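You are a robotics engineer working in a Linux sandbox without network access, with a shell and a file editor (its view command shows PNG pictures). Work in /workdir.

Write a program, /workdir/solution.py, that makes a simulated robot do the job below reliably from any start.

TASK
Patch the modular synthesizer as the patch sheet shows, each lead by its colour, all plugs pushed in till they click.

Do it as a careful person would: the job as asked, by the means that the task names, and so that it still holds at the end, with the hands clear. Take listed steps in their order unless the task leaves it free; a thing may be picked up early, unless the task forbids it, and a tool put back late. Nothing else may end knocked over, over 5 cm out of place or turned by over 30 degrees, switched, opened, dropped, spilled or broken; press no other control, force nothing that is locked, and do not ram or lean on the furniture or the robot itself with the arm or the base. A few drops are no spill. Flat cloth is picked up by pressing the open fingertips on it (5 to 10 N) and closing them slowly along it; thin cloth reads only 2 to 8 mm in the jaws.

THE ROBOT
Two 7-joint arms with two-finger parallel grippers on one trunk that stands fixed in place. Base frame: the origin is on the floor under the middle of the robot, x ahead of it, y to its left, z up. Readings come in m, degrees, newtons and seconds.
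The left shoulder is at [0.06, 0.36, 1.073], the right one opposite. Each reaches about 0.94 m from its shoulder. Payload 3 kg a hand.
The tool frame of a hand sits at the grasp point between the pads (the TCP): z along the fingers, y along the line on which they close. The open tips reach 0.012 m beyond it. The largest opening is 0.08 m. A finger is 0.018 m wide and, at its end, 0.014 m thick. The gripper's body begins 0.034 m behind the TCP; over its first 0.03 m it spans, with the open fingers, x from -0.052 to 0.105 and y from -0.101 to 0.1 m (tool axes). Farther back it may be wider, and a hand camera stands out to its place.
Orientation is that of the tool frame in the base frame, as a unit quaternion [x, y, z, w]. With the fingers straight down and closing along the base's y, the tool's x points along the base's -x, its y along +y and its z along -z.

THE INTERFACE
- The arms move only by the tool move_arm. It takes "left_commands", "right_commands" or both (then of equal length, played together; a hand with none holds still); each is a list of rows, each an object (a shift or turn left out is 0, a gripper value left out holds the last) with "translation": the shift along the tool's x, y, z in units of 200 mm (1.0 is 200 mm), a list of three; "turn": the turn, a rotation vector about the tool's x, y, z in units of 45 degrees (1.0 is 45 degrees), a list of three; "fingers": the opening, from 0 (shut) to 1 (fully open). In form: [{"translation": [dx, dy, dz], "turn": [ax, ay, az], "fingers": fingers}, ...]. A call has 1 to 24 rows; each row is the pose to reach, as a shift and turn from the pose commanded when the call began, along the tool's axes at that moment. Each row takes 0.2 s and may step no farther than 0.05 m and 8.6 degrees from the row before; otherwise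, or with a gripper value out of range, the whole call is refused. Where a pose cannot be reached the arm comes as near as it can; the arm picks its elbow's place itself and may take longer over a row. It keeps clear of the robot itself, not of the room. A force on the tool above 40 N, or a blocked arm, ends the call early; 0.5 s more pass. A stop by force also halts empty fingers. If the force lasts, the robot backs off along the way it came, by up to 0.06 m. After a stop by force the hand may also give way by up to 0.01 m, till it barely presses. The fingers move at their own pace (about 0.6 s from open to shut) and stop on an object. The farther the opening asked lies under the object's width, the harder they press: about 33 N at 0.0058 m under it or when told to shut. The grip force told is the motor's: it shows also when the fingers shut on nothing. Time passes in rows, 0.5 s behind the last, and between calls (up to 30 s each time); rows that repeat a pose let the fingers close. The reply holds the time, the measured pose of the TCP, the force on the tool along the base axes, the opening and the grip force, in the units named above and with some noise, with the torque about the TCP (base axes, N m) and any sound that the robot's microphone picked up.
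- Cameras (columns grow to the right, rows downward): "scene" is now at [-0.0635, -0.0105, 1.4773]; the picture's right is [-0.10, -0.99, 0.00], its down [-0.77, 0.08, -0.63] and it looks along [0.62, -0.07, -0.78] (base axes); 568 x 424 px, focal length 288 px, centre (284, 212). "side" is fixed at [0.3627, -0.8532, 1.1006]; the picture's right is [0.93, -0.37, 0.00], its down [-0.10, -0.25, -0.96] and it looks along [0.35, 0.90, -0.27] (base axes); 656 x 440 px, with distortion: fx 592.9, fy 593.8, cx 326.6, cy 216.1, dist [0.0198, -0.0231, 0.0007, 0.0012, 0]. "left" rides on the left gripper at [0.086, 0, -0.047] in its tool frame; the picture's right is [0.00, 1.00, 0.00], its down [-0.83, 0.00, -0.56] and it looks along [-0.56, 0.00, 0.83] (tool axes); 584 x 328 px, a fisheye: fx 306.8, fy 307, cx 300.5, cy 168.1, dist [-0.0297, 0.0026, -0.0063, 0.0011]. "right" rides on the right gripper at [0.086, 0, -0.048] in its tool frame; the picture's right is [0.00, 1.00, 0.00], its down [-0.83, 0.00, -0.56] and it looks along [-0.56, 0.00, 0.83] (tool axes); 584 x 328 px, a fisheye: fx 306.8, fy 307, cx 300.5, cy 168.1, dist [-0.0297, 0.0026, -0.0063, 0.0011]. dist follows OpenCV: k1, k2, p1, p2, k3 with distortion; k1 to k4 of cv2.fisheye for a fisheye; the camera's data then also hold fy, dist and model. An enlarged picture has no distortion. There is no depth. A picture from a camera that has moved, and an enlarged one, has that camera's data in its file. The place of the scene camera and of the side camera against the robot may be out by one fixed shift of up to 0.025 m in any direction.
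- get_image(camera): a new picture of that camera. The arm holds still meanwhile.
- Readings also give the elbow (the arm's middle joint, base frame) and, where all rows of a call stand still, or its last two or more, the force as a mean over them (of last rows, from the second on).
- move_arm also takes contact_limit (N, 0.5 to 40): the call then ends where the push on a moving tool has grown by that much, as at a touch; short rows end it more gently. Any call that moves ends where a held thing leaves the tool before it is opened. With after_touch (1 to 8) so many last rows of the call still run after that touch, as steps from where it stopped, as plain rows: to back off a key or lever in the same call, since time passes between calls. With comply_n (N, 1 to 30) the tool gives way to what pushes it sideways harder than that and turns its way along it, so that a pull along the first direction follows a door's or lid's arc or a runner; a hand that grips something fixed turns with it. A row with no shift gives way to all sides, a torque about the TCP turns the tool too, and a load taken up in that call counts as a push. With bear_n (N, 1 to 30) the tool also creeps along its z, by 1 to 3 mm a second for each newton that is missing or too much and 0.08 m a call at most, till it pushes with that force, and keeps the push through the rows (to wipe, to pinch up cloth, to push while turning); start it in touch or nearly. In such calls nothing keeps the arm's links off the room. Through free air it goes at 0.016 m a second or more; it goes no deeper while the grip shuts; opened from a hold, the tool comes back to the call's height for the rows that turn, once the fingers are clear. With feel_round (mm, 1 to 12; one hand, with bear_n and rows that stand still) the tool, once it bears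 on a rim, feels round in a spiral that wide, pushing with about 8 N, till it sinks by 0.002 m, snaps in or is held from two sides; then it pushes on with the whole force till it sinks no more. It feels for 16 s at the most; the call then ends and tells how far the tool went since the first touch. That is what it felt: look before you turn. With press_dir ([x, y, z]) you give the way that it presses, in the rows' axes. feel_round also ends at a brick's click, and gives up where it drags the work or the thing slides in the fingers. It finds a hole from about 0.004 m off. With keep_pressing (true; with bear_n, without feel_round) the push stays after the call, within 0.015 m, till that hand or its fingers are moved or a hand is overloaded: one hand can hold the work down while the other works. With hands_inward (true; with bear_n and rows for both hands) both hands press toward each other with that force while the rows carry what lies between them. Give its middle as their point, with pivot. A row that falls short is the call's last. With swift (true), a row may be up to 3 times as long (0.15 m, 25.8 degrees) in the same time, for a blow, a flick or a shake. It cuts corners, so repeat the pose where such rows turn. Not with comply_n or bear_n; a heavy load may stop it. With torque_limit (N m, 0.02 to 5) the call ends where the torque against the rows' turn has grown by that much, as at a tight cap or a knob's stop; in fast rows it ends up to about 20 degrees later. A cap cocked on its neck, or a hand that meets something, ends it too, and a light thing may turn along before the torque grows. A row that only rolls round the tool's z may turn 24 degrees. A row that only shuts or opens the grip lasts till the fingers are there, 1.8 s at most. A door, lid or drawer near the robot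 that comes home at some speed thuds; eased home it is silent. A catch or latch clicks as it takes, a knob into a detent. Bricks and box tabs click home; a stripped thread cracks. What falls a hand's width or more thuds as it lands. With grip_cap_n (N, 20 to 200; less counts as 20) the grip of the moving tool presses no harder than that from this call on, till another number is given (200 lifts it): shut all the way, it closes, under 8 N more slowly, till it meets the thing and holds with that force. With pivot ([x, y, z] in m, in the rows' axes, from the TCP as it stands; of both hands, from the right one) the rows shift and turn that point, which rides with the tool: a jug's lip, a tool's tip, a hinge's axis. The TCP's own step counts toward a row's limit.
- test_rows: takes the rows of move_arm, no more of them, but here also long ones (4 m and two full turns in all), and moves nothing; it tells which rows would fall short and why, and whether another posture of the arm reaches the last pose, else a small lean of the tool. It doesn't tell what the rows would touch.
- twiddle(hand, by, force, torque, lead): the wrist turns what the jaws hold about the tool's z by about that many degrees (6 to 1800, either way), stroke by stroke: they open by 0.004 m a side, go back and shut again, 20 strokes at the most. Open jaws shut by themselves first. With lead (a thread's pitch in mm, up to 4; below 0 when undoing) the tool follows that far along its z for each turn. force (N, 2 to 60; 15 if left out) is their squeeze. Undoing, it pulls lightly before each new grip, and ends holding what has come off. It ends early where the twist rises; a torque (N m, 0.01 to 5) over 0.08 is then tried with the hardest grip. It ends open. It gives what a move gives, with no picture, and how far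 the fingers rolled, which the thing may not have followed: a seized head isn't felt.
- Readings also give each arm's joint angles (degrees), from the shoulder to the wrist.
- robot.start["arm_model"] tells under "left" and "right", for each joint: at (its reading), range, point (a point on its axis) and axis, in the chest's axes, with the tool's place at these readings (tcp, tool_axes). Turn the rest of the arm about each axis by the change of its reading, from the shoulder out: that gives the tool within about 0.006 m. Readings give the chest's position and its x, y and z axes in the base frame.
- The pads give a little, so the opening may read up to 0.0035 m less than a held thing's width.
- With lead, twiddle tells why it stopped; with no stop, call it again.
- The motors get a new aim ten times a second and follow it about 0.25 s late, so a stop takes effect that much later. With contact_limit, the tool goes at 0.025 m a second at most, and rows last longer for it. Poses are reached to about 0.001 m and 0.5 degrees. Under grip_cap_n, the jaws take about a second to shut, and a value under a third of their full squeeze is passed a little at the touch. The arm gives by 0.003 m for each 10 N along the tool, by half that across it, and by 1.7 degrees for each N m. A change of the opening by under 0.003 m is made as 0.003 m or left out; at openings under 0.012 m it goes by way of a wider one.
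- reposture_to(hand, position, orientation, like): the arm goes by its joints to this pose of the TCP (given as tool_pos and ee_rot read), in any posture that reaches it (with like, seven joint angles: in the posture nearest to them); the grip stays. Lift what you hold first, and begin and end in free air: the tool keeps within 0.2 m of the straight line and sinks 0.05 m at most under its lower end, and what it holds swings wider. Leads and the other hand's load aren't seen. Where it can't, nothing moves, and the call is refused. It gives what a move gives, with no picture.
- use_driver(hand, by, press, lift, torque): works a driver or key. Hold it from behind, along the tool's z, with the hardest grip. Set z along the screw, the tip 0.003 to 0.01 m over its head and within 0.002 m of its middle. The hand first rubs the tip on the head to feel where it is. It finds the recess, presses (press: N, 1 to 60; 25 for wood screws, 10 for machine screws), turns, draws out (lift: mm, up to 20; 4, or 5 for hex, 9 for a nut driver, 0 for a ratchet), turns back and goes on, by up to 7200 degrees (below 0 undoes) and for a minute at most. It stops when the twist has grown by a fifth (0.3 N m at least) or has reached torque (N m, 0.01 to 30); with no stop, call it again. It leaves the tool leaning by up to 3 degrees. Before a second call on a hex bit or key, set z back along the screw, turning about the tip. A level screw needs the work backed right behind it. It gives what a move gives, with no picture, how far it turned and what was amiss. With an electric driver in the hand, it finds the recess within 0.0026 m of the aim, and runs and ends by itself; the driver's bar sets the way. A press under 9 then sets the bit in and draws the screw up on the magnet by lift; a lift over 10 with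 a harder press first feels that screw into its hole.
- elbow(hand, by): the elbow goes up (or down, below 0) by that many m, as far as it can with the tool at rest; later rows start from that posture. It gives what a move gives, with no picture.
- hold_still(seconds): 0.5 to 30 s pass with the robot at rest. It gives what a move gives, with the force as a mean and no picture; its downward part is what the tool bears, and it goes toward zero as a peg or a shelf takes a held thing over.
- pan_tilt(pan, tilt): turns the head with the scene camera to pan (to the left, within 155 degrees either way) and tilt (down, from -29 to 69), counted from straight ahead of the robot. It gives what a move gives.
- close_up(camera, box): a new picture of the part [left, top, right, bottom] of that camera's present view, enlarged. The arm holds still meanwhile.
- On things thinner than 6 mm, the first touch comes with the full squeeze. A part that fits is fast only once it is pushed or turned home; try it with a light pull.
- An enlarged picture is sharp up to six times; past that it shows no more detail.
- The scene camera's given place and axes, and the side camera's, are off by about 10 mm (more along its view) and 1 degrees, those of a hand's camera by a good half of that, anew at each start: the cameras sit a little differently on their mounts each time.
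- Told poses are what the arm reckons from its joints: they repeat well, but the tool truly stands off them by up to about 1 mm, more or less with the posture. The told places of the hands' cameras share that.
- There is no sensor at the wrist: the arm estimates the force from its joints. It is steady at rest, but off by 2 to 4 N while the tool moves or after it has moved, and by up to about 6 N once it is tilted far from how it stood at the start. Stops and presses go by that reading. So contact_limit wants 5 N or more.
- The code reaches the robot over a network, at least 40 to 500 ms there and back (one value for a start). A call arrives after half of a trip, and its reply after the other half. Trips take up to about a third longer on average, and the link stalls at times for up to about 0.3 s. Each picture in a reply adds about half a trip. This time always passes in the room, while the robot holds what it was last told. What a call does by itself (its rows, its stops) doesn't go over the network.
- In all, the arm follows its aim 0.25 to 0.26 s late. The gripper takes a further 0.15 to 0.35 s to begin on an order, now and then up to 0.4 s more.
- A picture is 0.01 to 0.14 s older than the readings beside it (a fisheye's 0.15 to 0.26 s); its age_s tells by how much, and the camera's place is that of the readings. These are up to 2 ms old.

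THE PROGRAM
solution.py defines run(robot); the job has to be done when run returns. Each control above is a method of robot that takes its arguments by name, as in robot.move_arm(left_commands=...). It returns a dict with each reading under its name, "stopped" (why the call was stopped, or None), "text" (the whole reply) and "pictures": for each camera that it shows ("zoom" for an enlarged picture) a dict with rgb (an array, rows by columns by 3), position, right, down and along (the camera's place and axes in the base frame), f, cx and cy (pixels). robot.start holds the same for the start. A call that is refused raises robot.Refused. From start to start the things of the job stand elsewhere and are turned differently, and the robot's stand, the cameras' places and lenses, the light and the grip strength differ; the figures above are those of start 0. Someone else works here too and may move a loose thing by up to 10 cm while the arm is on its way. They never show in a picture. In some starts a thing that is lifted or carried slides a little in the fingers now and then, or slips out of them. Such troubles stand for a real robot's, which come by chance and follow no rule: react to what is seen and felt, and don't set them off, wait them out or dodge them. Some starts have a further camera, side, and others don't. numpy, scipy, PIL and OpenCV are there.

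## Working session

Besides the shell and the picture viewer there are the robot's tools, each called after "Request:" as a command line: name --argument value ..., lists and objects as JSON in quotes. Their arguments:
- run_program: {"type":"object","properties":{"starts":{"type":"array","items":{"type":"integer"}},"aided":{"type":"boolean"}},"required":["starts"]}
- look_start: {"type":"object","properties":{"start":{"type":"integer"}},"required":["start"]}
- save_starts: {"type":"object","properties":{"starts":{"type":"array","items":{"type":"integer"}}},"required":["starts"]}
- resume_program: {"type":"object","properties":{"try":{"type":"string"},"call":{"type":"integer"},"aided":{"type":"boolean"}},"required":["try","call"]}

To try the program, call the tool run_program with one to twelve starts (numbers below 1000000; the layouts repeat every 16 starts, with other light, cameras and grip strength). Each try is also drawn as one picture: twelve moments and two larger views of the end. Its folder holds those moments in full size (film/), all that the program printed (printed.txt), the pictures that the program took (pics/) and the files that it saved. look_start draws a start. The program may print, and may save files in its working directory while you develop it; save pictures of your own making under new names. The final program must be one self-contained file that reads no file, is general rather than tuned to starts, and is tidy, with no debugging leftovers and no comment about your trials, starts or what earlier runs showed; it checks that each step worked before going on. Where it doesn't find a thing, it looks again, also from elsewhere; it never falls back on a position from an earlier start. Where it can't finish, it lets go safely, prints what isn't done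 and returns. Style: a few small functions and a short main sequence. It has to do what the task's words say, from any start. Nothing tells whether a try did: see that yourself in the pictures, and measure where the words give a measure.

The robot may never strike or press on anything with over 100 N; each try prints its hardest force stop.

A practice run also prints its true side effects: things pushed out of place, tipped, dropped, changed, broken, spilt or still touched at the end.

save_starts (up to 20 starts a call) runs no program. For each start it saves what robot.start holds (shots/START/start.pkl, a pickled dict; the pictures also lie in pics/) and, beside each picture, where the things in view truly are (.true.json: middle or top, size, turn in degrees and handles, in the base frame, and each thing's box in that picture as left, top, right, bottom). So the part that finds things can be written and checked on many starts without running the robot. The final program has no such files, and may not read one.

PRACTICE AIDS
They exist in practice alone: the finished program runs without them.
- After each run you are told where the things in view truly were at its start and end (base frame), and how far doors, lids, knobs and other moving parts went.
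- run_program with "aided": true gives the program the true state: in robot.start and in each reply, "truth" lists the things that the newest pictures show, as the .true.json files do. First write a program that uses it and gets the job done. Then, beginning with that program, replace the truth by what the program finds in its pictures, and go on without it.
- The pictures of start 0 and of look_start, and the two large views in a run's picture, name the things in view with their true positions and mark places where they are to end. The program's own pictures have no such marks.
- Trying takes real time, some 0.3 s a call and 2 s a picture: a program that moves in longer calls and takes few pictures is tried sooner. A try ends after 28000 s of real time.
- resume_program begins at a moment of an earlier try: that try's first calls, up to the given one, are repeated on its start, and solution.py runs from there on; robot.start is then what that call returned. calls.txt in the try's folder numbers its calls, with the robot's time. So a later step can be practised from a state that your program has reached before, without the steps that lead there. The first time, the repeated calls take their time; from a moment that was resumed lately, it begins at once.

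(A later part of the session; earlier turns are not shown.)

View /workdir/v/scene0.png

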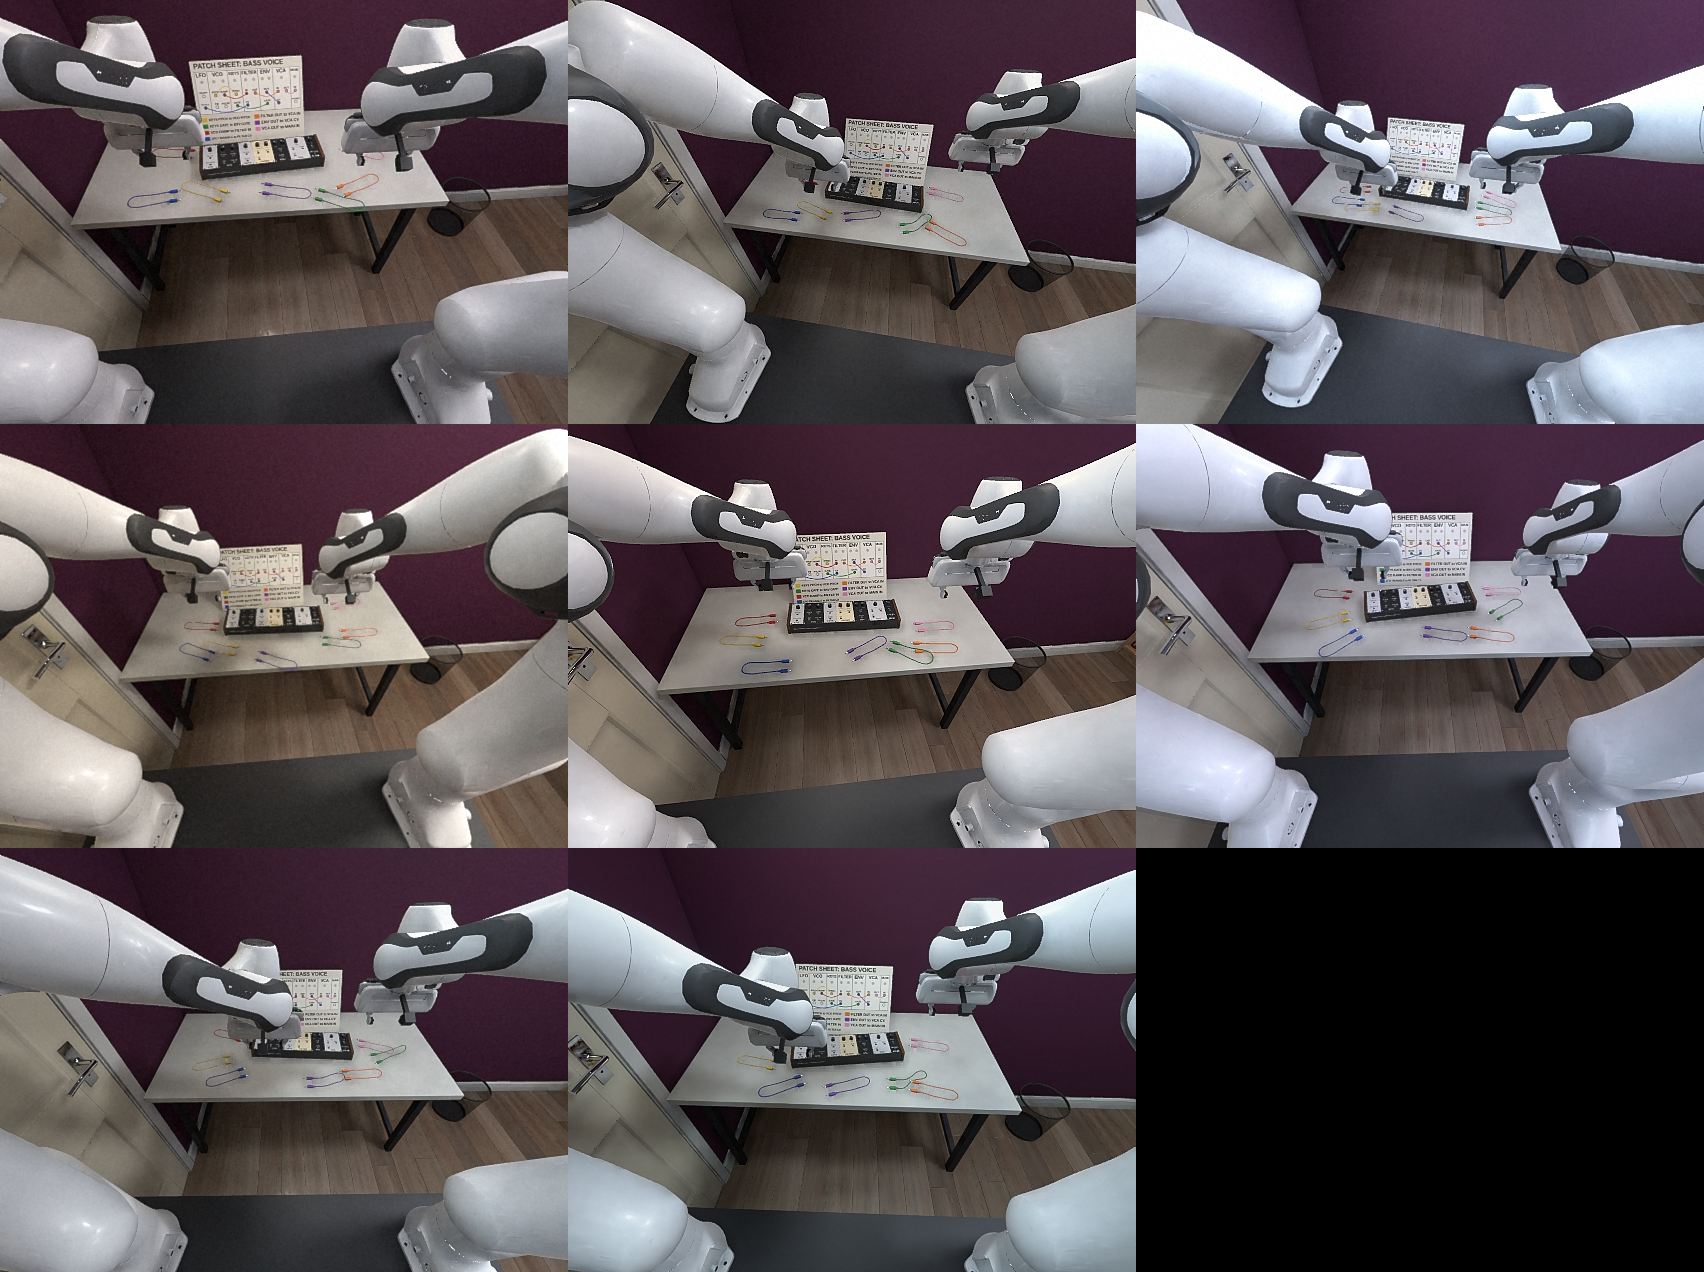

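View /workdir/v/side0.png

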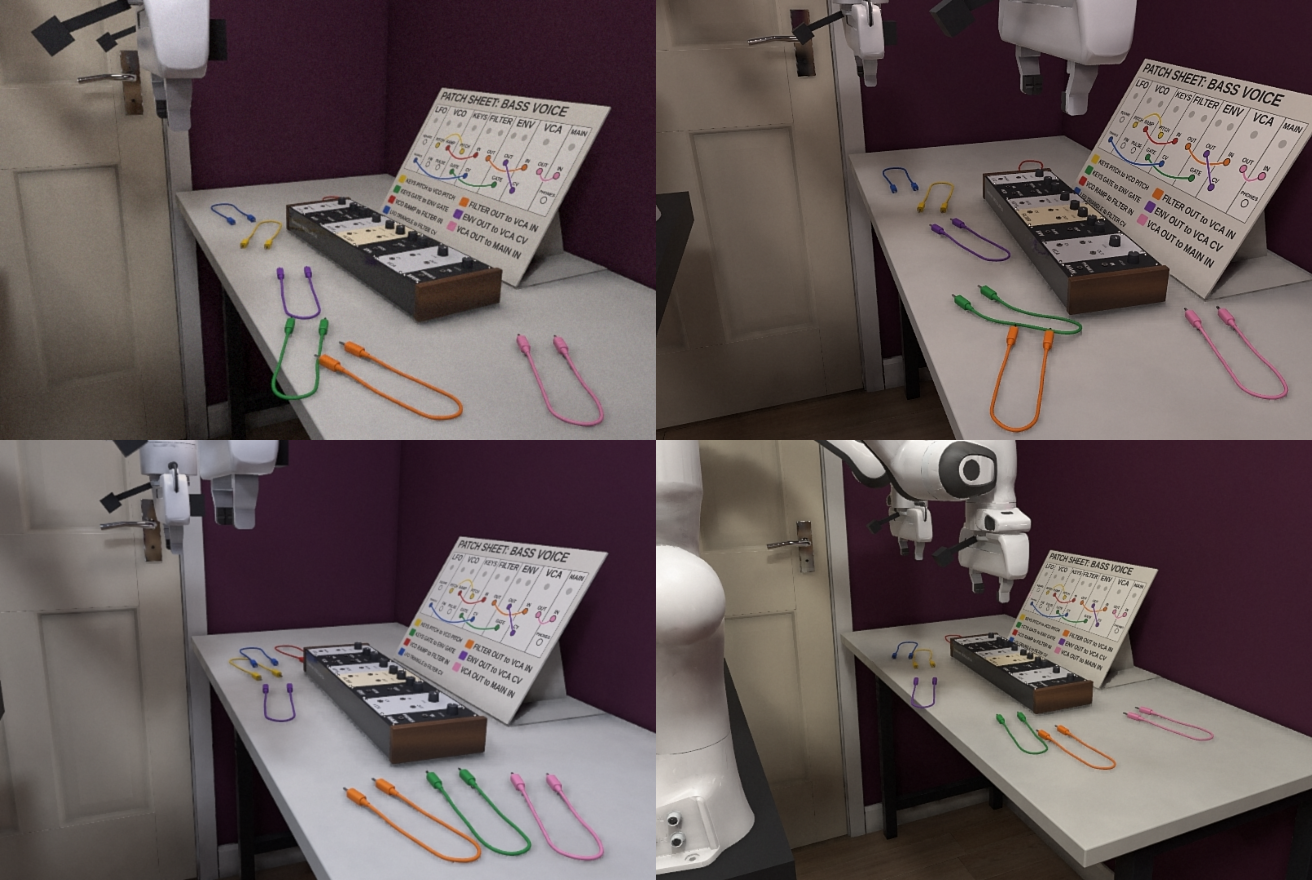

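View /workdir/v/scene1.png

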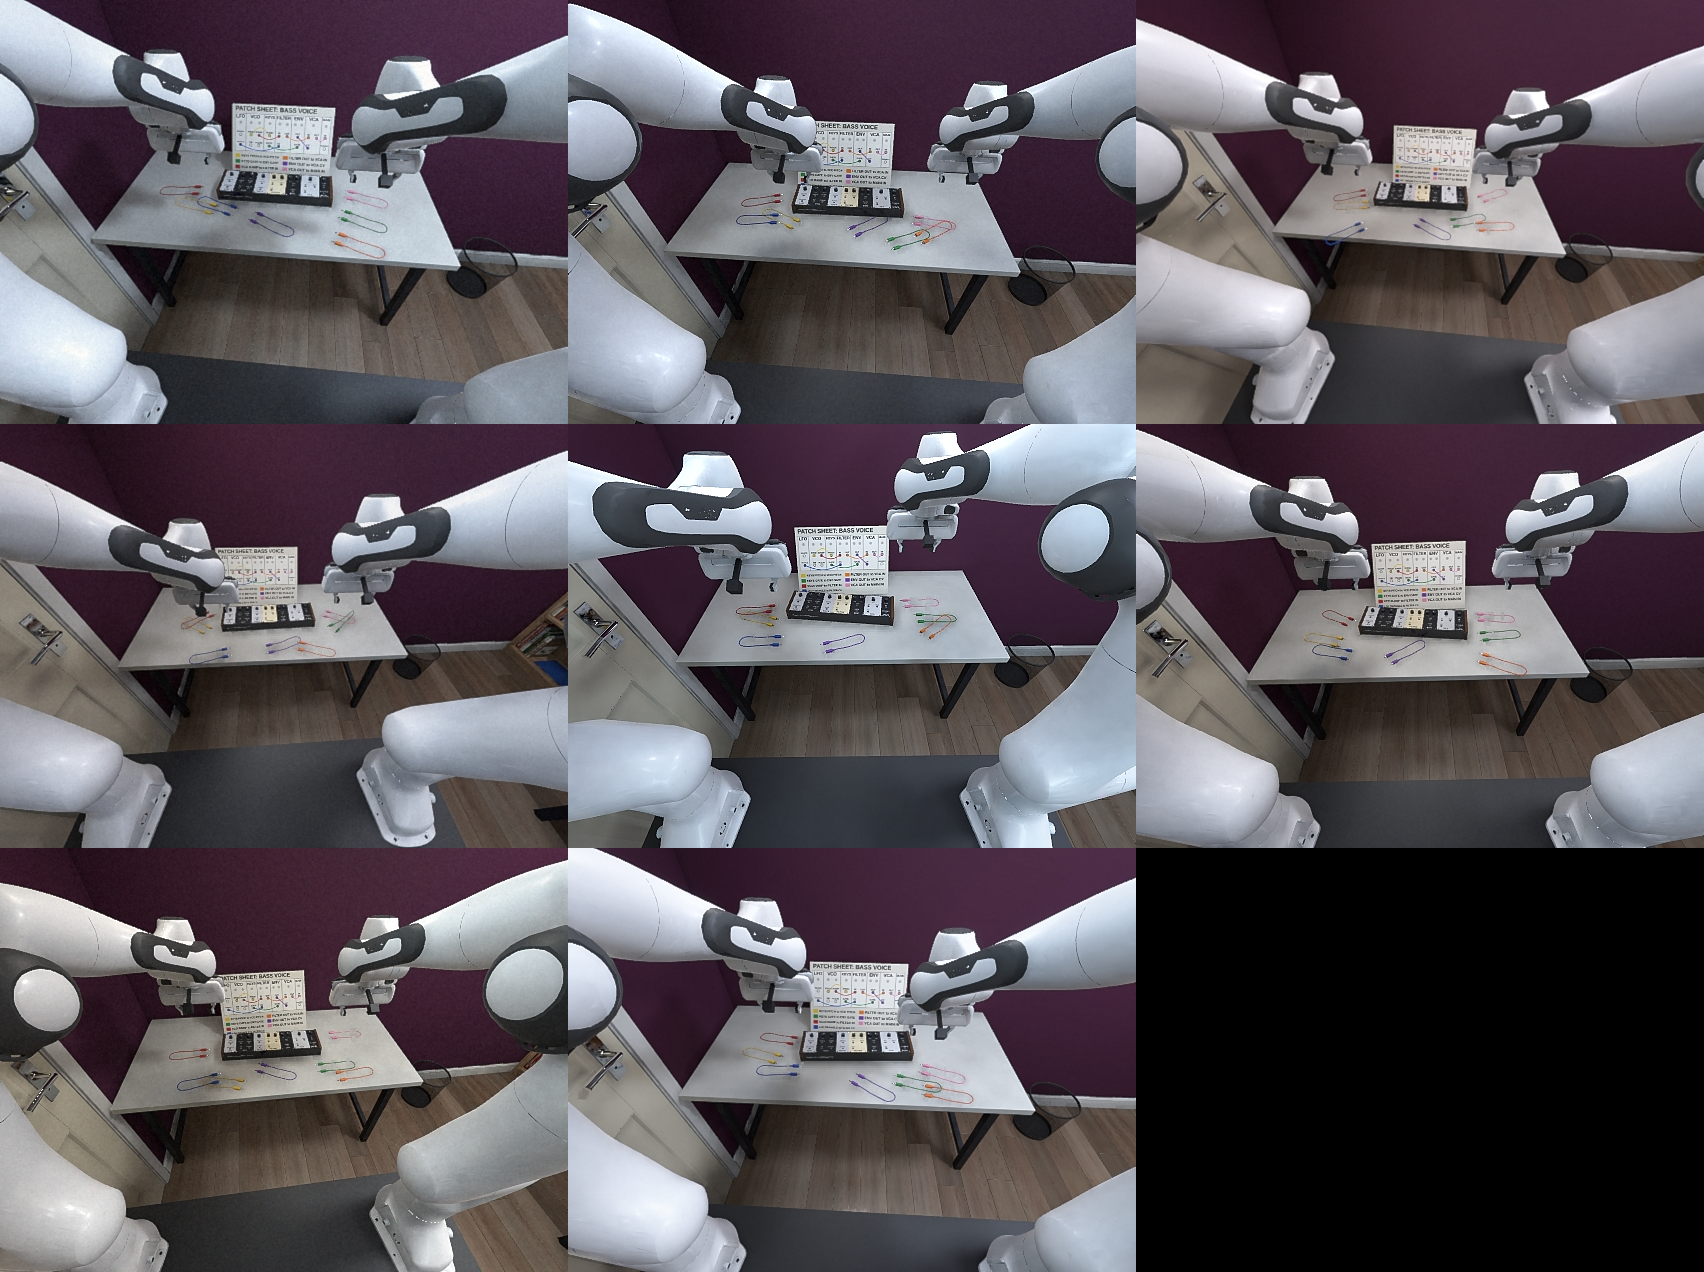

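```bash
cd /workdir; cat > solution.py <<'EOF'
import numpy as np
from scipy.spatial.transform import Rotation as Rot

def run(robot):
    print(robot.start.keys())
    print(dir(robot))
    def shift(hand, d):
        d=np.array(d,float)
        n=int(np.ceil(np.linalg.norm(d)/0.045))
        R=Rot.from_quat(robot.start[hand+'_ee_rot']).as_matrix()
        rows=[{'translation':list(R.T@d*(i+1)/n/0.2)} for i in range(n)]
        return robot.move_arm(**{hand+'_commands':rows})
    r=shift('left',[0,0.25,0])
    print(r.keys(), r['pictures'].keys()); print(r['text'])
    r=robot.pan_tilt(pan=0,tilt=35)
    print(r['text'], r['pictures'].keys())
    r=robot.get_image(camera='scene')
    p=r['pictures']['scene']
    def px(P):
        v=np.array(P)-p['position']; z=v@p['along']
        return p['cx']+p['f']*(v@p['right'])/z, p['cy']+p['f']*(v@p['down'])/z
    u,v=px([0.95,0.05,0.9])
    r=robot.close_up(camera='scene',box=[int(u-70),int(v-52),int(u+70),int(v+52)])
    print(r['text'], {k:(x.shape if k=='rgb' else x) for k,x in r['pictures']['zoom'].items()})
    u,v=px([0.8,0.05,0.78])
    r=robot.close_up(camera='scene',box=[int(u-70),int(v-52),int(u+70),int(v+52)])
    r=shift('right',[0.28,0.33,-0.06])
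    r=robot.get_image(camera='right')
    for b in ([100,60,300,200],[200,60,400,200],[300,60,500,200],[270,100,370,160]):
        r=robot.close_up(camera='right',box=b)
        print(r['text'], {k:(x.shape if k=='rgb' else x) for k,x in r['pictures']['zoom'].items()})
EOF
```

```text
(no output)
```

Request:
run_program --starts '[0]' --aided true

```text
start 0: the program ran to its end; ended at 8 s after 11 calls; force stops 0; side effects: none; picture: runs/002_start0/film.png
truly, at the start (base frame, m): yellow patch lead middle [0.679, 0.228, 0.743]; yellow plug middle [0.656, 0.135, 0.745], turned -68.0 degrees; yellow plug middle [0.617, 0.155, 0.745], turned -167.0 degrees; green patch lead middle [0.573, -0.277, 0.743]; green plug middle [0.593, -0.183, 0.745], turned 15.0 degrees; green plug middle [0.633, -0.202, 0.745], turned 5.0 degrees; red patch lead middle [0.886, 0.368, 0.743]; red plug middle [0.891, 0.272, 0.745], turned -150.0 degrees; red plug middle [0.847, 0.28, 0.745], turned -150.0 degrees; blue patch lead middle [0.638, 0.398, 0.743]; blue plug middle [0.67, 0.308, 0.745], turned -134.0 degrees; blue plug middle [0.626, 0.303, 0.745], turned -34.0 degrees; orange patch lead middle [0.663, -0.365, 0.743]; orange plug middle [0.606, -0.288, 0.745], turned 62.0 degrees; orange plug middle [0.645, -0.27, 0.745], turned 64.0 degrees; purple patch lead middle [0.635, -0.101, 0.743]
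truly, at the end (base frame, m): yellow patch lead middle [0.679, 0.228, 0.743]; yellow plug middle [0.656, 0.135, 0.745], turned -68.0 degrees; yellow plug middle [0.617, 0.155, 0.745], turned -167.0 degrees; green patch lead middle [0.573, -0.277, 0.743]; green plug middle [0.593, -0.183, 0.745], turned 15.0 degrees; green plug middle [0.633, -0.202, 0.745], turned 5.0 degrees; red patch lead middle [0.886, 0.368, 0.743]; red plug middle [0.891, 0.272, 0.745], turned -150.0 degrees; red plug middle [0.847, 0.28, 0.745], turned -150.0 degrees; blue patch lead middle [0.638, 0.398, 0.743]; blue plug middle [0.67, 0.308, 0.745], turned -134.0 degrees; blue plug middle [0.626, 0.303, 0.745], turned -34.0 degrees; orange patch lead middle [0.663, -0.365, 0.743]; orange plug middle [0.606, -0.288, 0.745], turned 62.0 degrees; orange plug middle [0.645, -0.27, 0.745], turned 64.0 degrees; purple patch lead middle [0.635, -0.101, 0.743]
.0, -130.0]
chest position: [-0.0001, -0.0002, 1.073]
chest axes: [[1.0, 0.0001, 0.0], [-0.0001, 1.0, 0.0002], [0.0, -0.0002, 1.0]]
head pan, tilt: [-6.0, 51.2]
time: 3.2
left_tool_pos: [0.5091, 0.4764, 1.0317]
left_ee_rot: [0.001, 1.0, 0.0, -0.001]
left_contact_force: [0.4, -0.6, 0.4]
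left_moment: [0.02, 0.08, -0.04]
left_width: 0.0801
left_gripper_force: 0.0
left_joint angles: [-2.6, -11.8, -11.6, 137.7, -3.0, 54.0, -12.4]
left_elbow: [0.074, 0.377, 1.399]
right_tool_pos: [0.4512, -0.2791, 1.0368]
right_ee_rot: [0.001, 1.0, 0.0, 0.0]
right_contact_force: [-0.4, -0.2, 0.1]
right_moment: [0.06, -0.01, -0.24]
right_width: 0.0801
right_gripper_force: 0.0
right_joint angles: [6.2, -23.7, 5.4, 148.4, 2.6, 55.3, 9.7]
right_elbow: [0.008, -0.358, 1.395]
chest position: [-0.0001, -0.0, 1.073]
chest axes: [[1.0, 0.0, 0.0], [0.0, 1.0, 0.0], [0.0, 0.0, 1.0]]
head pan, tilt: [-0.1, 35.1] dict_keys([])
4.06 times; it has an f, cx and cy of its own {'position': array([-4.3200e-02, -2.0000e-04,  1.5087e+00]), 'right': array([-0.0016, -1.    ,  0.    ]), 'down': array([-0.5749,  0.0009, -0.8182]), 'along': array([ 0.8182, -0.0013, -0.5749]), 'f': 1170.1, 'cx': 336.7, 'cy': 289.1, 'age_s': 0.11, 'rgb': (424, 568, 3)}
2.30 times; it has an f, cx and cy of its own {'position': array([0.6442, 0.0512, 1.0247]), 'right': array([ 3.e-04,  1.e+00, -3.e-04]), 'down': array([ 8.273e-01, -2.000e-04,  5.618e-01]), 'along': array([ 5.618e-01, -4.000e-04, -8.273e-01]), 'f': 706.2, 'cx': 585.1, 'cy': 405.4, 'age_s': 0.211, 'rgb': (584, 584, 3)}
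2.67 times; it has an f, cx and cy of its own {'position': array([0.6443, 0.0511, 1.0247]), 'right': array([ 5.e-04,  1.e+00, -1.e-04]), 'down': array([ 8.272e-01, -4.000e-04,  5.619e-01]), 'along': array([ 5.619e-01, -4.000e-04, -8.272e-01]), 'f': 819.5, 'cx': 293.4, 'cy': 405.1, 'age_s': 0.192, 'rgb': (584, 584, 3)}
2.31 times; it has an f, cx and cy of its own {'position': array([0.6442, 0.0511, 1.0247]), 'right': array([ 4.e-04,  1.e+00, -1.e-04]), 'down': array([ 8.272e-01, -4.000e-04,  5.620e-01]), 'along': array([ 5.620e-01, -3.000e-04, -8.272e-01]), 'f': 708.1, 'cx': 1.1, 'cy': 405.6, 'age_s': 0.197, 'rgb': (584, 584, 3)}
5.66 times; it has an f, cx and cy of its own {'position': array([0.6442, 0.0511, 1.0248]), 'right': array([ 4.e-04,  1.e+00, -1.e-04]), 'down': array([ 8.271e-01, -4.000e-04,  5.621e-01]), 'along': array([ 5.621e-01, -3.000e-04, -8.271e-01]), 'f': 1735.9, 'cx': 175.9, 'cy': 514.4, 'age_s': 0.211, 'rgb': (584, 584, 3)}
```

```bash
cd /workdir; ls -R runs/002_start0; head -c 3000 runs/002_start0/printed.txt; cat runs/002_start0/calls.txt
```

```text
runs/002_start0:
calls.txt
film
film.png
pics
printed.txt
solution.py

runs/002_start0/film:
00_0s.png
01_0s.png
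02_0s.png
03_3s.png
04_3s.png
05_3s.png
06_3s.png
07_3s.png
08_3s.png
09_8s.png
10_8s.png
11_8s.png

runs/002_start0/pics:
000_left.json
000_left.png
000_right.json
000_right.png
000_scene.json
000_scene.png
000_side.json
000_side.png
003_scene.json
003_scene.png
004_zoom.json
004_zoom.png
005_zoom.json
005_zoom.png
007_right.json
007_right.png
008_zoom.json
008_zoom.png
009_zoom.json
009_zoom.png
010_zoom.json
010_zoom.png
011_zoom.json
011_zoom.png
dict_keys(['stopped', 'text', 'time', 'left_tool_pos', 'left_ee_rot', 'left_contact_force', 'left_moment', 'left_width', 'left_gripper_force', 'left_joint angles', 'left_elbow', 'right_tool_pos', 'right_ee_rot', 'right_contact_force', 'right_moment', 'right_width', 'right_gripper_force', 'right_joint angles', 'right_elbow', 'chest position', 'chest axes', 'head pan, tilt', 'truth', 'pictures', 'arm_model'])
['Refused', '__class__', '__delattr__', '__dict__', '__dir__', '__doc__', '__eq__', '__firstlineno__', '__format__', '__ge__', '__getattr__', '__getattribute__', '__getstate__', '__gt__', '__hash__', '__init__', '__init_subclass__', '__le__', '__lt__', '__module__', '__ne__', '__new__', '__reduce__', '__reduce_ex__', '__repr__', '__setattr__', '__sizeof__', '__static_attributes__', '__str__', '__subclasshook__', '__weakref__', '_answer', '_n', 'start']
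dict_keys(['stopped', 'text', 'time', 'left_tool_pos', 'left_ee_rot', 'left_contact_force', 'left_moment', 'left_width', 'left_gripper_force', 'left_joint angles', 'left_elbow', 'right_tool_pos', 'right_ee_rot', 'right_contact_force', 'right_moment', 'right_width', 'right_gripper_force', 'right_joint angles', 'right_elbow', "left joints allow a turn about the tool's z of", 'chest position', 'chest axes', 'head pan, tilt', 'truth', 'pictures']) dict_keys([])
time: 1.9
left_tool_pos: [0.5088, 0.4769, 1.0318]
left_ee_rot: [0.002, 1.0, -0.002, -0.001]
left_contact_force: [0.6, -1.2, 0.4]
left_moment: [-0.03, 0.08, -0.01]
left_width: 0.0801
left_gripper_force: 0.0
left_joint angles: [-2.6, -11.7, -11.8, 137.6, -2.7, 54.1, -12.7]
left_elbow: [0.074, 0.377, 1.399]
right_tool_pos: [0.4512, -0.2793, 1.0368]
right_ee_rot: [0.001, 1.0, 0.0, 0.0]
right_contact_force: [-0.4, -0.5, 0.8]
right_moment: [0.13, -0.01, -0.24]
right_width: 0.0801
right_gripper_force: 0.0
right_joint angles: [6.2, -23.7, 5.4, 148.4, 2.6, 55.3, 9.7]
right_elbow: [0.008, -0.358, 1.395]
left joints allow a turn about the tool's z of: [200.0, -130.0]
chest position: [-0.0001, -0.0002, 1.073]
chest axes: [[1.0, 0.0001, 0.0], [-0.0001, 1.0, 0.0002], [0.0, -0.0002, 1.0]]
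head pan, tilt: [-6.0, 51.2]
time: 3.2
left_tool_pos: [0.5091, 0.4764, 1.0317]
left_ee_rot: [0.001, 1.0, 0.0, -0.001]
left_contact_force: [0.4, -0.6, 0.4]
left_moment: [0.02, 0.08, -0.04]
left_width: 0.0801
left_gripper_force: 0.0
left_joint angles: [-2.6, -11.8, -11.6, 137.7, -3.0, 54.0, -12.4]
left_elbow: [0.074, 0.377, 1.399]
right_tool_pos: [0.4512, -0.2791, 1.0368]
right_ee_rot: [0.001, 1.0, 0.0, 0.0]
right_contact_force: [-0.4, -0.2, 0.1]
right_moment: [0.06, -0.01, -0.24]
right_width: 0.0801
right_gripper_force: 0.0
right_joint angles: [6.2, -23.7, 5.4, 148.4, 2.6, 55.3, 9.7]
right_elbow: [0.008, -0.358, 1.395]
chest position: [-0.0001, -0.0, 1.073]
chest axes: [[1.0, 0.0, 0.0], [0.0, 1.0, 0.0], [0.0, 0.0, 1.0]]
head pan, tilt: [-0.1, 35.1] dict_keys([])
4.06 times; it has an f, cx and cy of its own {'position': array([-4.3200e-02, -2.0000e-04,  1.5087e+00]), 'right1 1.9 s move_arm
2 3.2 s pan_tilt
3 3.4 s get_image
4 3.7 s close_up
5 4.0 s close_up
6 6.8 s move_arm
7 7.0 s get_image
8 7.3 s close_up
9 7.6 s close_up
10 7.8 s close_up
11 8.1 s close_up
```

View /workdir/runs/002_start0/film.png

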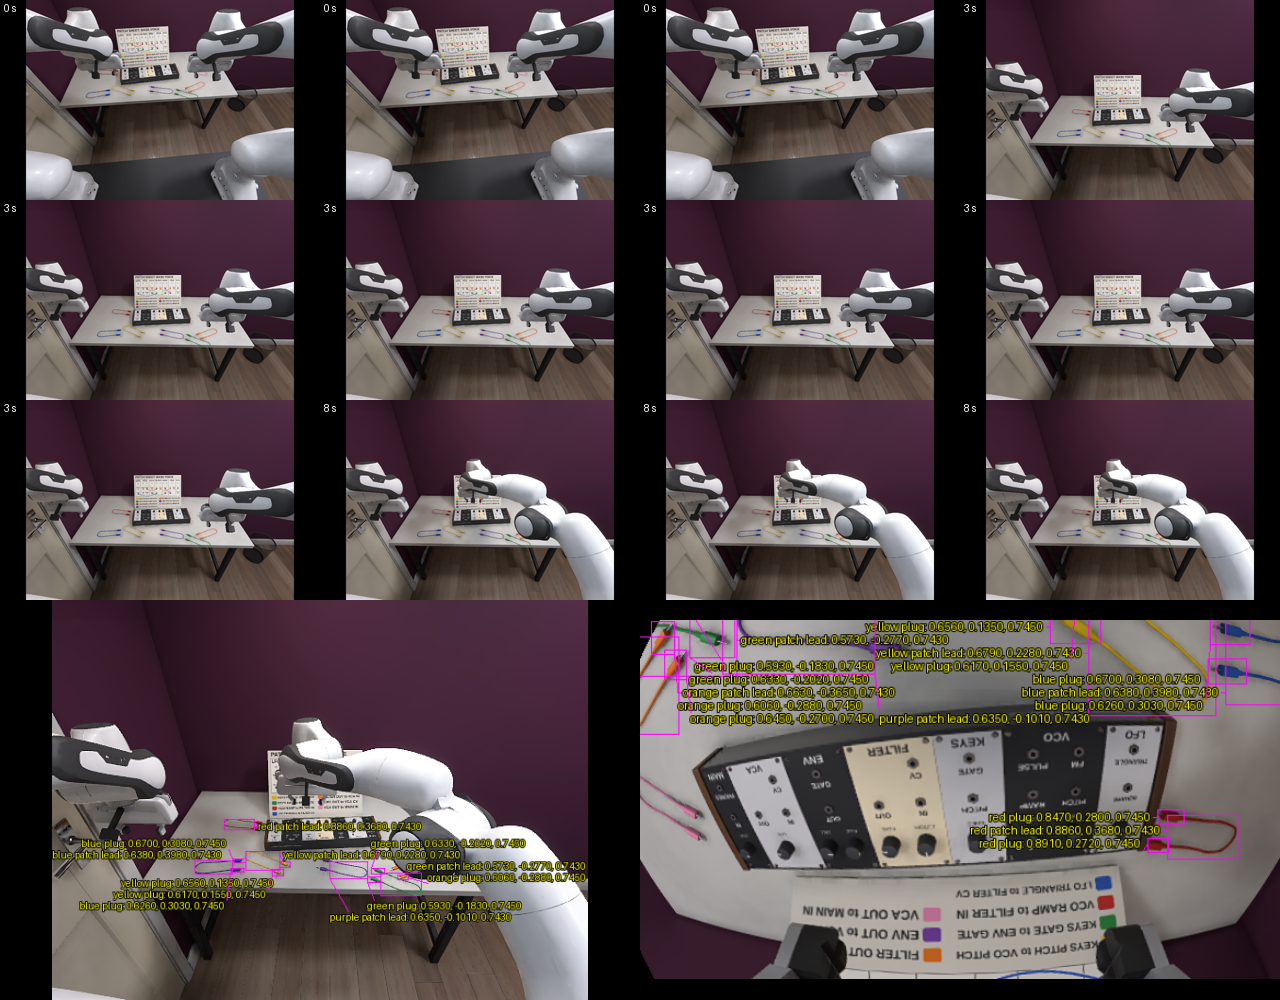

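```bash
cd /workdir; python3 -c "
import cv2, numpy as np
p='runs/002_start0/pics/'
a=cv2.imread(p+'004_zoom.png'); cv2.imwrite('v/a.png',cv2.resize(a,None,fx=2.2,fy=2.2,interpolation=cv2.INTER_CUBIC))
b=np.hstack([cv2.imread(p+f'{i:03d}_zoom.png') for i in (8,9,10)])[::-1,::-1]
cv2.imwrite('v/b.png',b)
"
```

```text
(no output)
```

View /workdir/v/a.png

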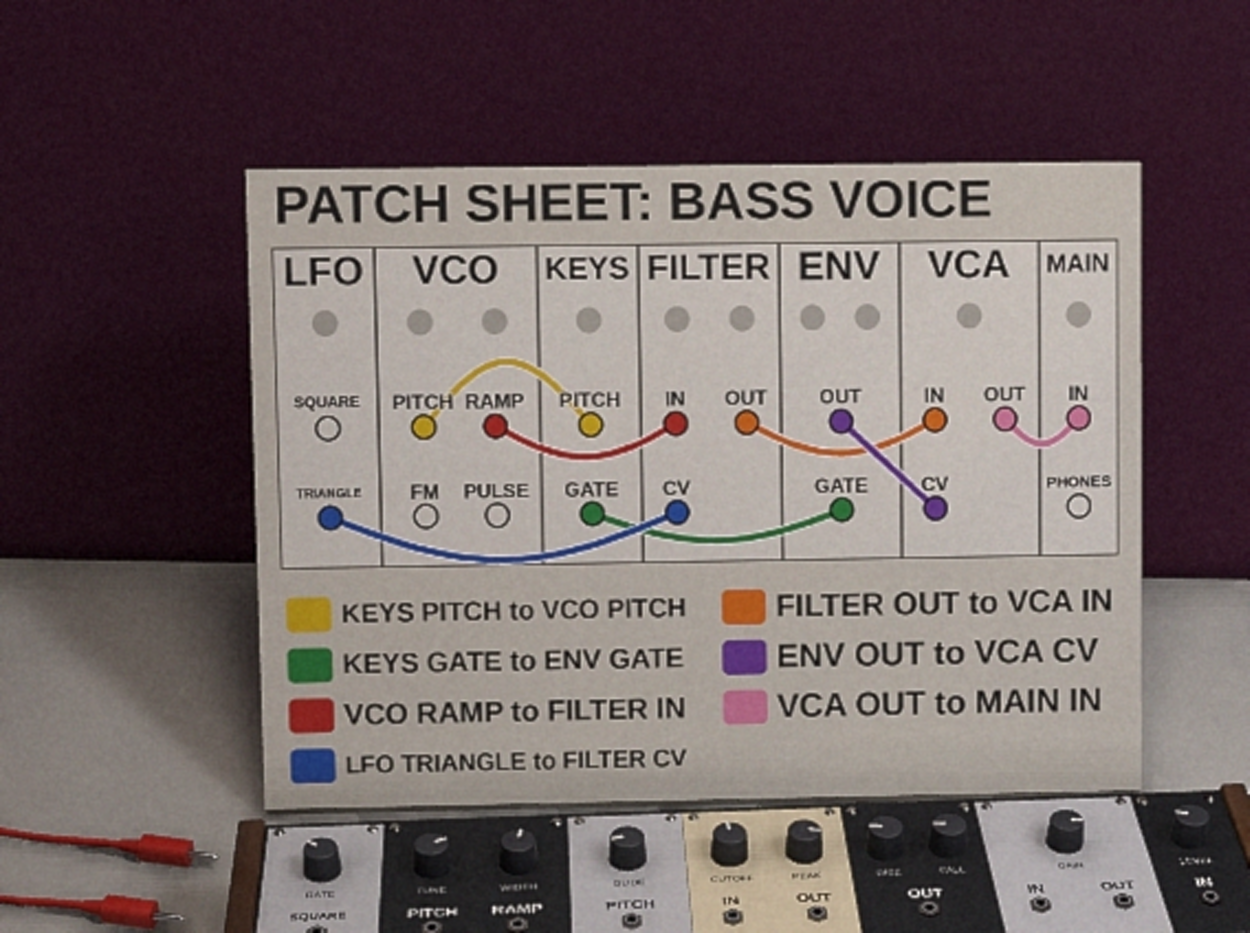

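View /workdir/v/b.png

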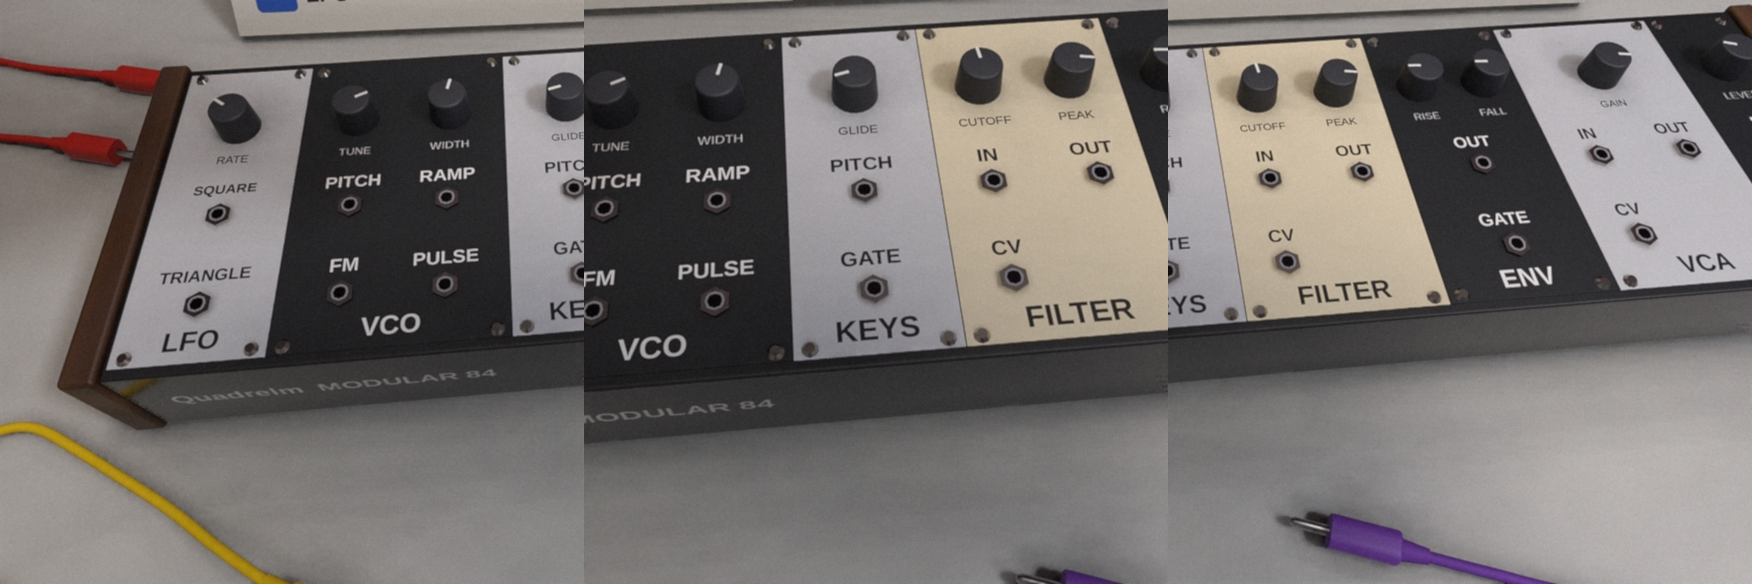

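View /workdir/runs/002_start0/pics/011_zoom.png

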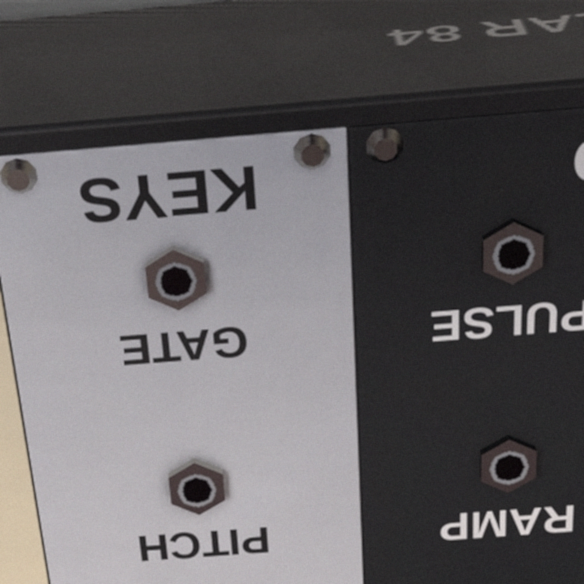

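```bash
cd /workdir; cat > lib0.py <<'EOF'
import numpy as np, cv2, pickle, time
from scipy.spatial.transform import Rotation as Rot

def unit(v):
    v=np.asarray(v,float); return v/np.linalg.norm(v)
def orient(yaw=0., tilt=0., roll=0.):
    """yaw about base z from default; tilt>0: camera side low (fingers point away from camera side)"""
    R0=np.array([[-1,0,0],[0,1,0],[0,0,-1.]])
    return Rot.from_euler('z',yaw,degrees=True).as_matrix()@R0@Rot.from_euler('y',-tilt,degrees=True).as_matrix()@Rot.from_euler('x',roll,degrees=True).as_matrix()
class Arm:
    def __init__(s,robot,name):
        s.r=robot; s.n=name; s.last=robot.start; s.sync()
    def sync(s):
        s.p=np.array(s.last[s.n+'_tool_pos']); s.R=Rot.from_quat(s.last[s.n+'_ee_rot']).as_matrix()
    def go(s,p=None,R=None,fingers=None,step=0.04,turn=7.,still=1,quiet=False,**kw):
        p=s.p if p is None else np.array(p,float); R=s.R if R is None else R
        rv=Rot.from_matrix(s.R.T@R).as_rotvec(); p0,R0=s.p.copy(),s.R.copy()
        n=int(max(1,np.ceil(np.linalg.norm(p-p0)/step),np.ceil(np.degrees(np.linalg.norm(rv))/turn)))
        poses=[(p0+(p-p0)*(i+1)/n,R0@Rot.from_rotvec(rv*(i+1)/n).as_matrix()) for i in range(n)]+[(p,R)]*still
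        for k in range(0,len(poses),24):
            rows=[]
            for q,Q in poses[k:k+24]:
                row={'translation':[float(x) for x in s.R.T@(q-s.p)/0.2],'turn':[float(x) for x in np.degrees(Rot.from_matrix(s.R.T@Q).as_rotvec())/45]}
                if fingers is not None: row['fingers']=fingers
                rows.append(row)
            s.last=s.r.move_arm(**{s.n+'_commands':rows},**kw)
            s.p,s.R=poses[k:k+24][-1]
            m=np.array(s.last[s.n+'_tool_pos']); M=Rot.from_quat(s.last[s.n+'_ee_rot']).as_matrix()
            e=np.linalg.norm(m-s.p); a=np.degrees(Rot.from_matrix(M.T@s.R).magnitude())
            extra=[l for l in s.last['text'].split('\n') if not l.startswith(('left_','right_','chest','head','time','left joints','right joints'))]
            if not quiet: print(s.n,'t',s.last['time'],'at',m,'err %.4f %.1f'%(e,a),'F',s.last[s.n+'_contact_force'],'w',s.last[s.n+'_width'],s.last[s.n+'_gripper_force'],'q',s.last[s.n+'_joint angles'],s.last['stopped'],extra)
            if s.last['stopped'] or e>0.01 or a>4:
                s.sync(); break
        return s.last
def project(pic,P):
    v=np.atleast_2d(P)-pic['position']
    c=np.stack([v@pic['right'],v@pic['down'],v@pic['along']],1)
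    if pic.get('model')=='fisheye':
        r=np.hypot(c[:,0],c[:,1])+1e-12; th=np.arctan2(r,c[:,2]); k=pic['dist']
        d=th*(1+k[0]*th**2+k[1]*th**4+k[2]*th**6+k[3]*th**8)/r
        return np.stack([pic['cx']+pic['f']*d*c[:,0],pic['cy']+pic['fy']*d*c[:,1]],1)
    return np.stack([pic['cx']+pic['f']*c[:,0]/c[:,2],pic['cy']+pic['f']*c[:,1]/c[:,2]],1)
def zoom_at(robot,cam,pic,P,half):
    u,v=project(pic,P)[0]; h,w=pic['rgb'].shape[:2]
    u=np.clip(u,half,w-half); v=np.clip(v,half,h-half)
    return robot.close_up(camera=cam,box=[int(u-half),int(v-half),int(u+half),int(v+half)])['pictures']['zoom']
def look(robot,cam):
    return robot.get_image(camera=cam)['pictures'][cam]
EOF
cat > e1.py <<'EOF'
def run(robot):
    L,R=Arm(robot,'left'),Arm(robot,'right')
    robot.pan_tilt(pan=0,tilt=45)
    # hand shape: left hand seen by the right camera
    L.go([0.55,0.15,1.0],orient(0,0),fingers=0.14)
    R.go([0.55,-0.15,0.95],orient(-90,-56)@np.eye(3)) if False else None
    R.go([0.55,-0.12,0.93],orient(90,56))
    p=look(robot,'right')
    zoom_at(robot,'right',p,L.p+[0,0,0.05],120)
    zoom_at(robot,'right',p,L.p,48)
    L.go([0.55,0.12,1.0],orient(90,0))
    p=look(robot,'right')
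    zoom_at(robot,'right',p,L.p+[0,0,0.05],150)
    zoom_at(robot,'right',p,L.p,48)
    L.go([0.55,0.12,1.0],orient(-90,0),fingers=0.6)
    p=look(robot,'right')
    zoom_at(robot,'right',p,L.p+[0,0,0.05],150)
    zoom_at(robot,'right',p,L.p,48)
    look(robot,'left')
    L.go(fingers=0.14,still=5)
    look(robot,'left')
    L.go([0.5,0.4,1.03],orient(0,0))
    # panel survey
    for pos,yaw,tilt in [([0.78,0.15,0.9],0,-20),([0.78,0.03,0.9],0,-20),([0.80,-0.1,0.9],0,-20),([0.80,-0.1,0.88],30,0),([0.78,0.03,0.88],-30,10),([0.78,0.15,0.88],20,20)]:
        R.go(pos,orient(yaw,tilt),fingers=1,still=2)
        p=look(robot,'right')
        robot.close_up(camera='right',box=[170,20,430,280])
    R.go([0.64,-0.02,0.84],orient(0,-30),still=2)
    p=look(robot,'right')
    zoom_at(robot,'right',p,[0.655,-0.02,0.745],80)
EOF
cat lib0.py e1.py > solution.py
```

```text
(no output)
```

Request:
run_program --starts '[0]'

```text
start 0: the program ran to its end; ended at 46 s after 40 calls; force stops 0; side effects: none; picture: runs/003_start0/film.png
truly, at the start (base frame, m): yellow patch lead middle [0.679, 0.228, 0.743]; yellow plug middle [0.656, 0.135, 0.745], turned -68.0 degrees; yellow plug middle [0.617, 0.155, 0.745], turned -167.0 degrees; green patch lead middle [0.573, -0.277, 0.743]; green plug middle [0.593, -0.183, 0.745], turned 15.0 degrees; green plug middle [0.633, -0.202, 0.745], turned 5.0 degrees; red patch lead middle [0.886, 0.368, 0.743]; red plug middle [0.891, 0.272, 0.745], turned -150.0 degrees; red plug middle [0.847, 0.28, 0.745], turned -150.0 degrees; blue patch lead middle [0.638, 0.398, 0.743]; blue plug middle [0.67, 0.308, 0.745], turned -134.0 degrees; blue plug middle [0.626, 0.303, 0.745], turned -34.0 degrees; orange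 patch lead middle [0.663, -0.365, 0.743]; orange plug middle [0.606, -0.288, 0.745], turned 62.0 degrees; orange plug middle [0.645, -0.27, 0.745], turned 64.0 degrees; purple patch lead middle [0.635, -0.101, 0.743]
truly, at the end (base frame, m): yellow patch lead middle [0.679, 0.228, 0.743]; yellow plug middle [0.656, 0.135, 0.745], turned -68.0 degrees; yellow plug middle [0.617, 0.155, 0.745], turned -167.0 degrees; green patch lead middle [0.573, -0.277, 0.743]; green plug middle [0.593, -0.183, 0.745], turned 15.0 degrees; green plug middle [0.633, -0.202, 0.745], turned 5.0 degrees; red patch lead middle [0.886, 0.368, 0.743]; red plug middle [0.891, 0.272, 0.745], turned -150.0 degrees; red plug middle [0.847, 0.28, 0.745], turned -150.0 degrees; blue patch lead middle [0.638, 0.398, 0.743]; blue plug middle [0.67, 0.308, 0.745], turned -134.0 degrees; blue plug middle [0.626, 0.303, 0.745], turned -34.0 degrees; orange patch lead middle [0.663, -0.365, 0.743]; orange plug middle [0.606, -0.288, 0.745], turned 62.0 degrees; orange plug middle [0.645, -0.27, 0.745], turned 64.0 degrees; purple patch lead middle [0.635, -0.101, 0.743]
left t 2.7 at [0.5499 0.1497 0.9997] err 0.0004 0.3 F [1.2, -0.1, -0.3] w 0.0109 0.1 q [13.3, 2.5, 10.0, 126.7, -0.5, 51.1, 23.5] None []
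right t 6.6 at [ 0.5497 -0.1197  0.9307] err 0.0008 0.1 F [1.9, -0.5, 0.5] w 0.0801 0.1 q [33.7, 13.7, -20.8, 131.3, 81.4, 59.3, -137.1] None []
left t 11.0 at [0.5497 0.1202 0.9997] err 0.0005 0.1 F [1.3, -0.2, -0.6] w 0.0109 0.1 q [17.1, 4.3, 9.0, 124.3, -0.8, 51.5, 116.7] None []
left t 17.3 at [0.5496 0.1201 1.    ] err 0.0004 0.2 F [2.7, -1.3, 1.6] w 0.0479 0.1 q [11.4, 4.4, 14.8, 124.2, -1.3, 51.6, -49.2] None []
left t 18.6 at [0.5497 0.1202 1.0001] err 0.0004 0.2 F [0.9, -2.4, 0.5] w 0.0479 0.0 q [10.9, 4.4, 15.3, 124.2, -1.4, 51.6, -63.0] None []
left t 22.0 at [0.5497 0.1202 1.0001] err 0.0004 0.2 F [0.9, -2.4, 0.6] w 0.0109 0.1 q [10.9, 4.4, 15.3, 124.2, -1.4, 51.6, -62.9] None []
left t 25.8 at [0.4995 0.4007 1.0304] err 0.0009 0.2 F [2.2, -3.1, -0.2] w 0.0109 0.0 q [-7.8, -15.4, 2.4, 141.9, 0.9, 53.4, -6.0] None []
right t 29.4 at [0.7233 0.0868 0.9061] err 0.0851 26.6 F [-0.1, 0.6, 1.6] w 0.0801 0.0 q [40.4, 71.0, -29.0, 32.7, 39.4, 83.1, 3.2] None ['right hand out of reach, approached as far as the arm can: row 14 (row 14: the arm is stretched; short by 0.022 m and 7.0 degrees)']
right t 31.1 at [0.7232 0.086  0.9065] err 0.0800 26.3 F [0.0, 1.2, 3.1] w 0.0801 0.1 q [38.0, 74.1, -27.3, 25.8, 37.9, 85.9, 5.3] None ['right hand out of reach, approached as far as the arm can: row 1 (row 1: the arm is stretched; short by 0.019 m and 6.0 degrees)']
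right t 32.9 at [0.7303 0.0626 0.9052] err 0.1770 23.3 F [0.7, 0.1, -0.2] w 0.0801 0.1 q [36.1, 74.1, -26.8, 25.6, 37.0, 87.8, 6.4] None ['right hand out of reach, approached as far as the arm can: row 1 (row 1: the arm is stretched; short by 0.011 m and 1.0 degrees)']
right t 35.6 at [ 0.7995 -0.0999  0.879 ] err 0.0011 0.2 F [1.5, 1.7, 0.9] w 0.0801 0.0 q [38.8, 64.7, -38.2, 54.3, 36.4, 71.0, -23.3] None []
right t 39.0 at [0.7793 0.0298 0.8797] err 0.0008 0.1 F [0.1, 0.0, 1.0] w 0.0801 0.1 q [47.9, 73.5, -45.6, 41.9, 36.9, 69.7, 50.7] None []
right t 41.8 at [0.7784 0.1048 0.8801] err 0.0452 18.9 F [-0.6, 0.9, -0.1] w 0.0801 0.1 q [44.4, 80.8, -40.9, 25.5, 34.3, 64.7, 28.5] None ['right hand out of reach, approached as far as the arm can: row 6 (row 6: the arm is stretched; short by 0.016 m and 6.0 degrees)']
right t 45.0 at [ 0.6406 -0.0205  0.8395] err 0.0009 0.4 F [0.8, -0.6, 1.0] w 0.0801 0.0 q [43.5, 60.9, -29.5, 61.5, 36.0, 92.9, 13.2] None []
```

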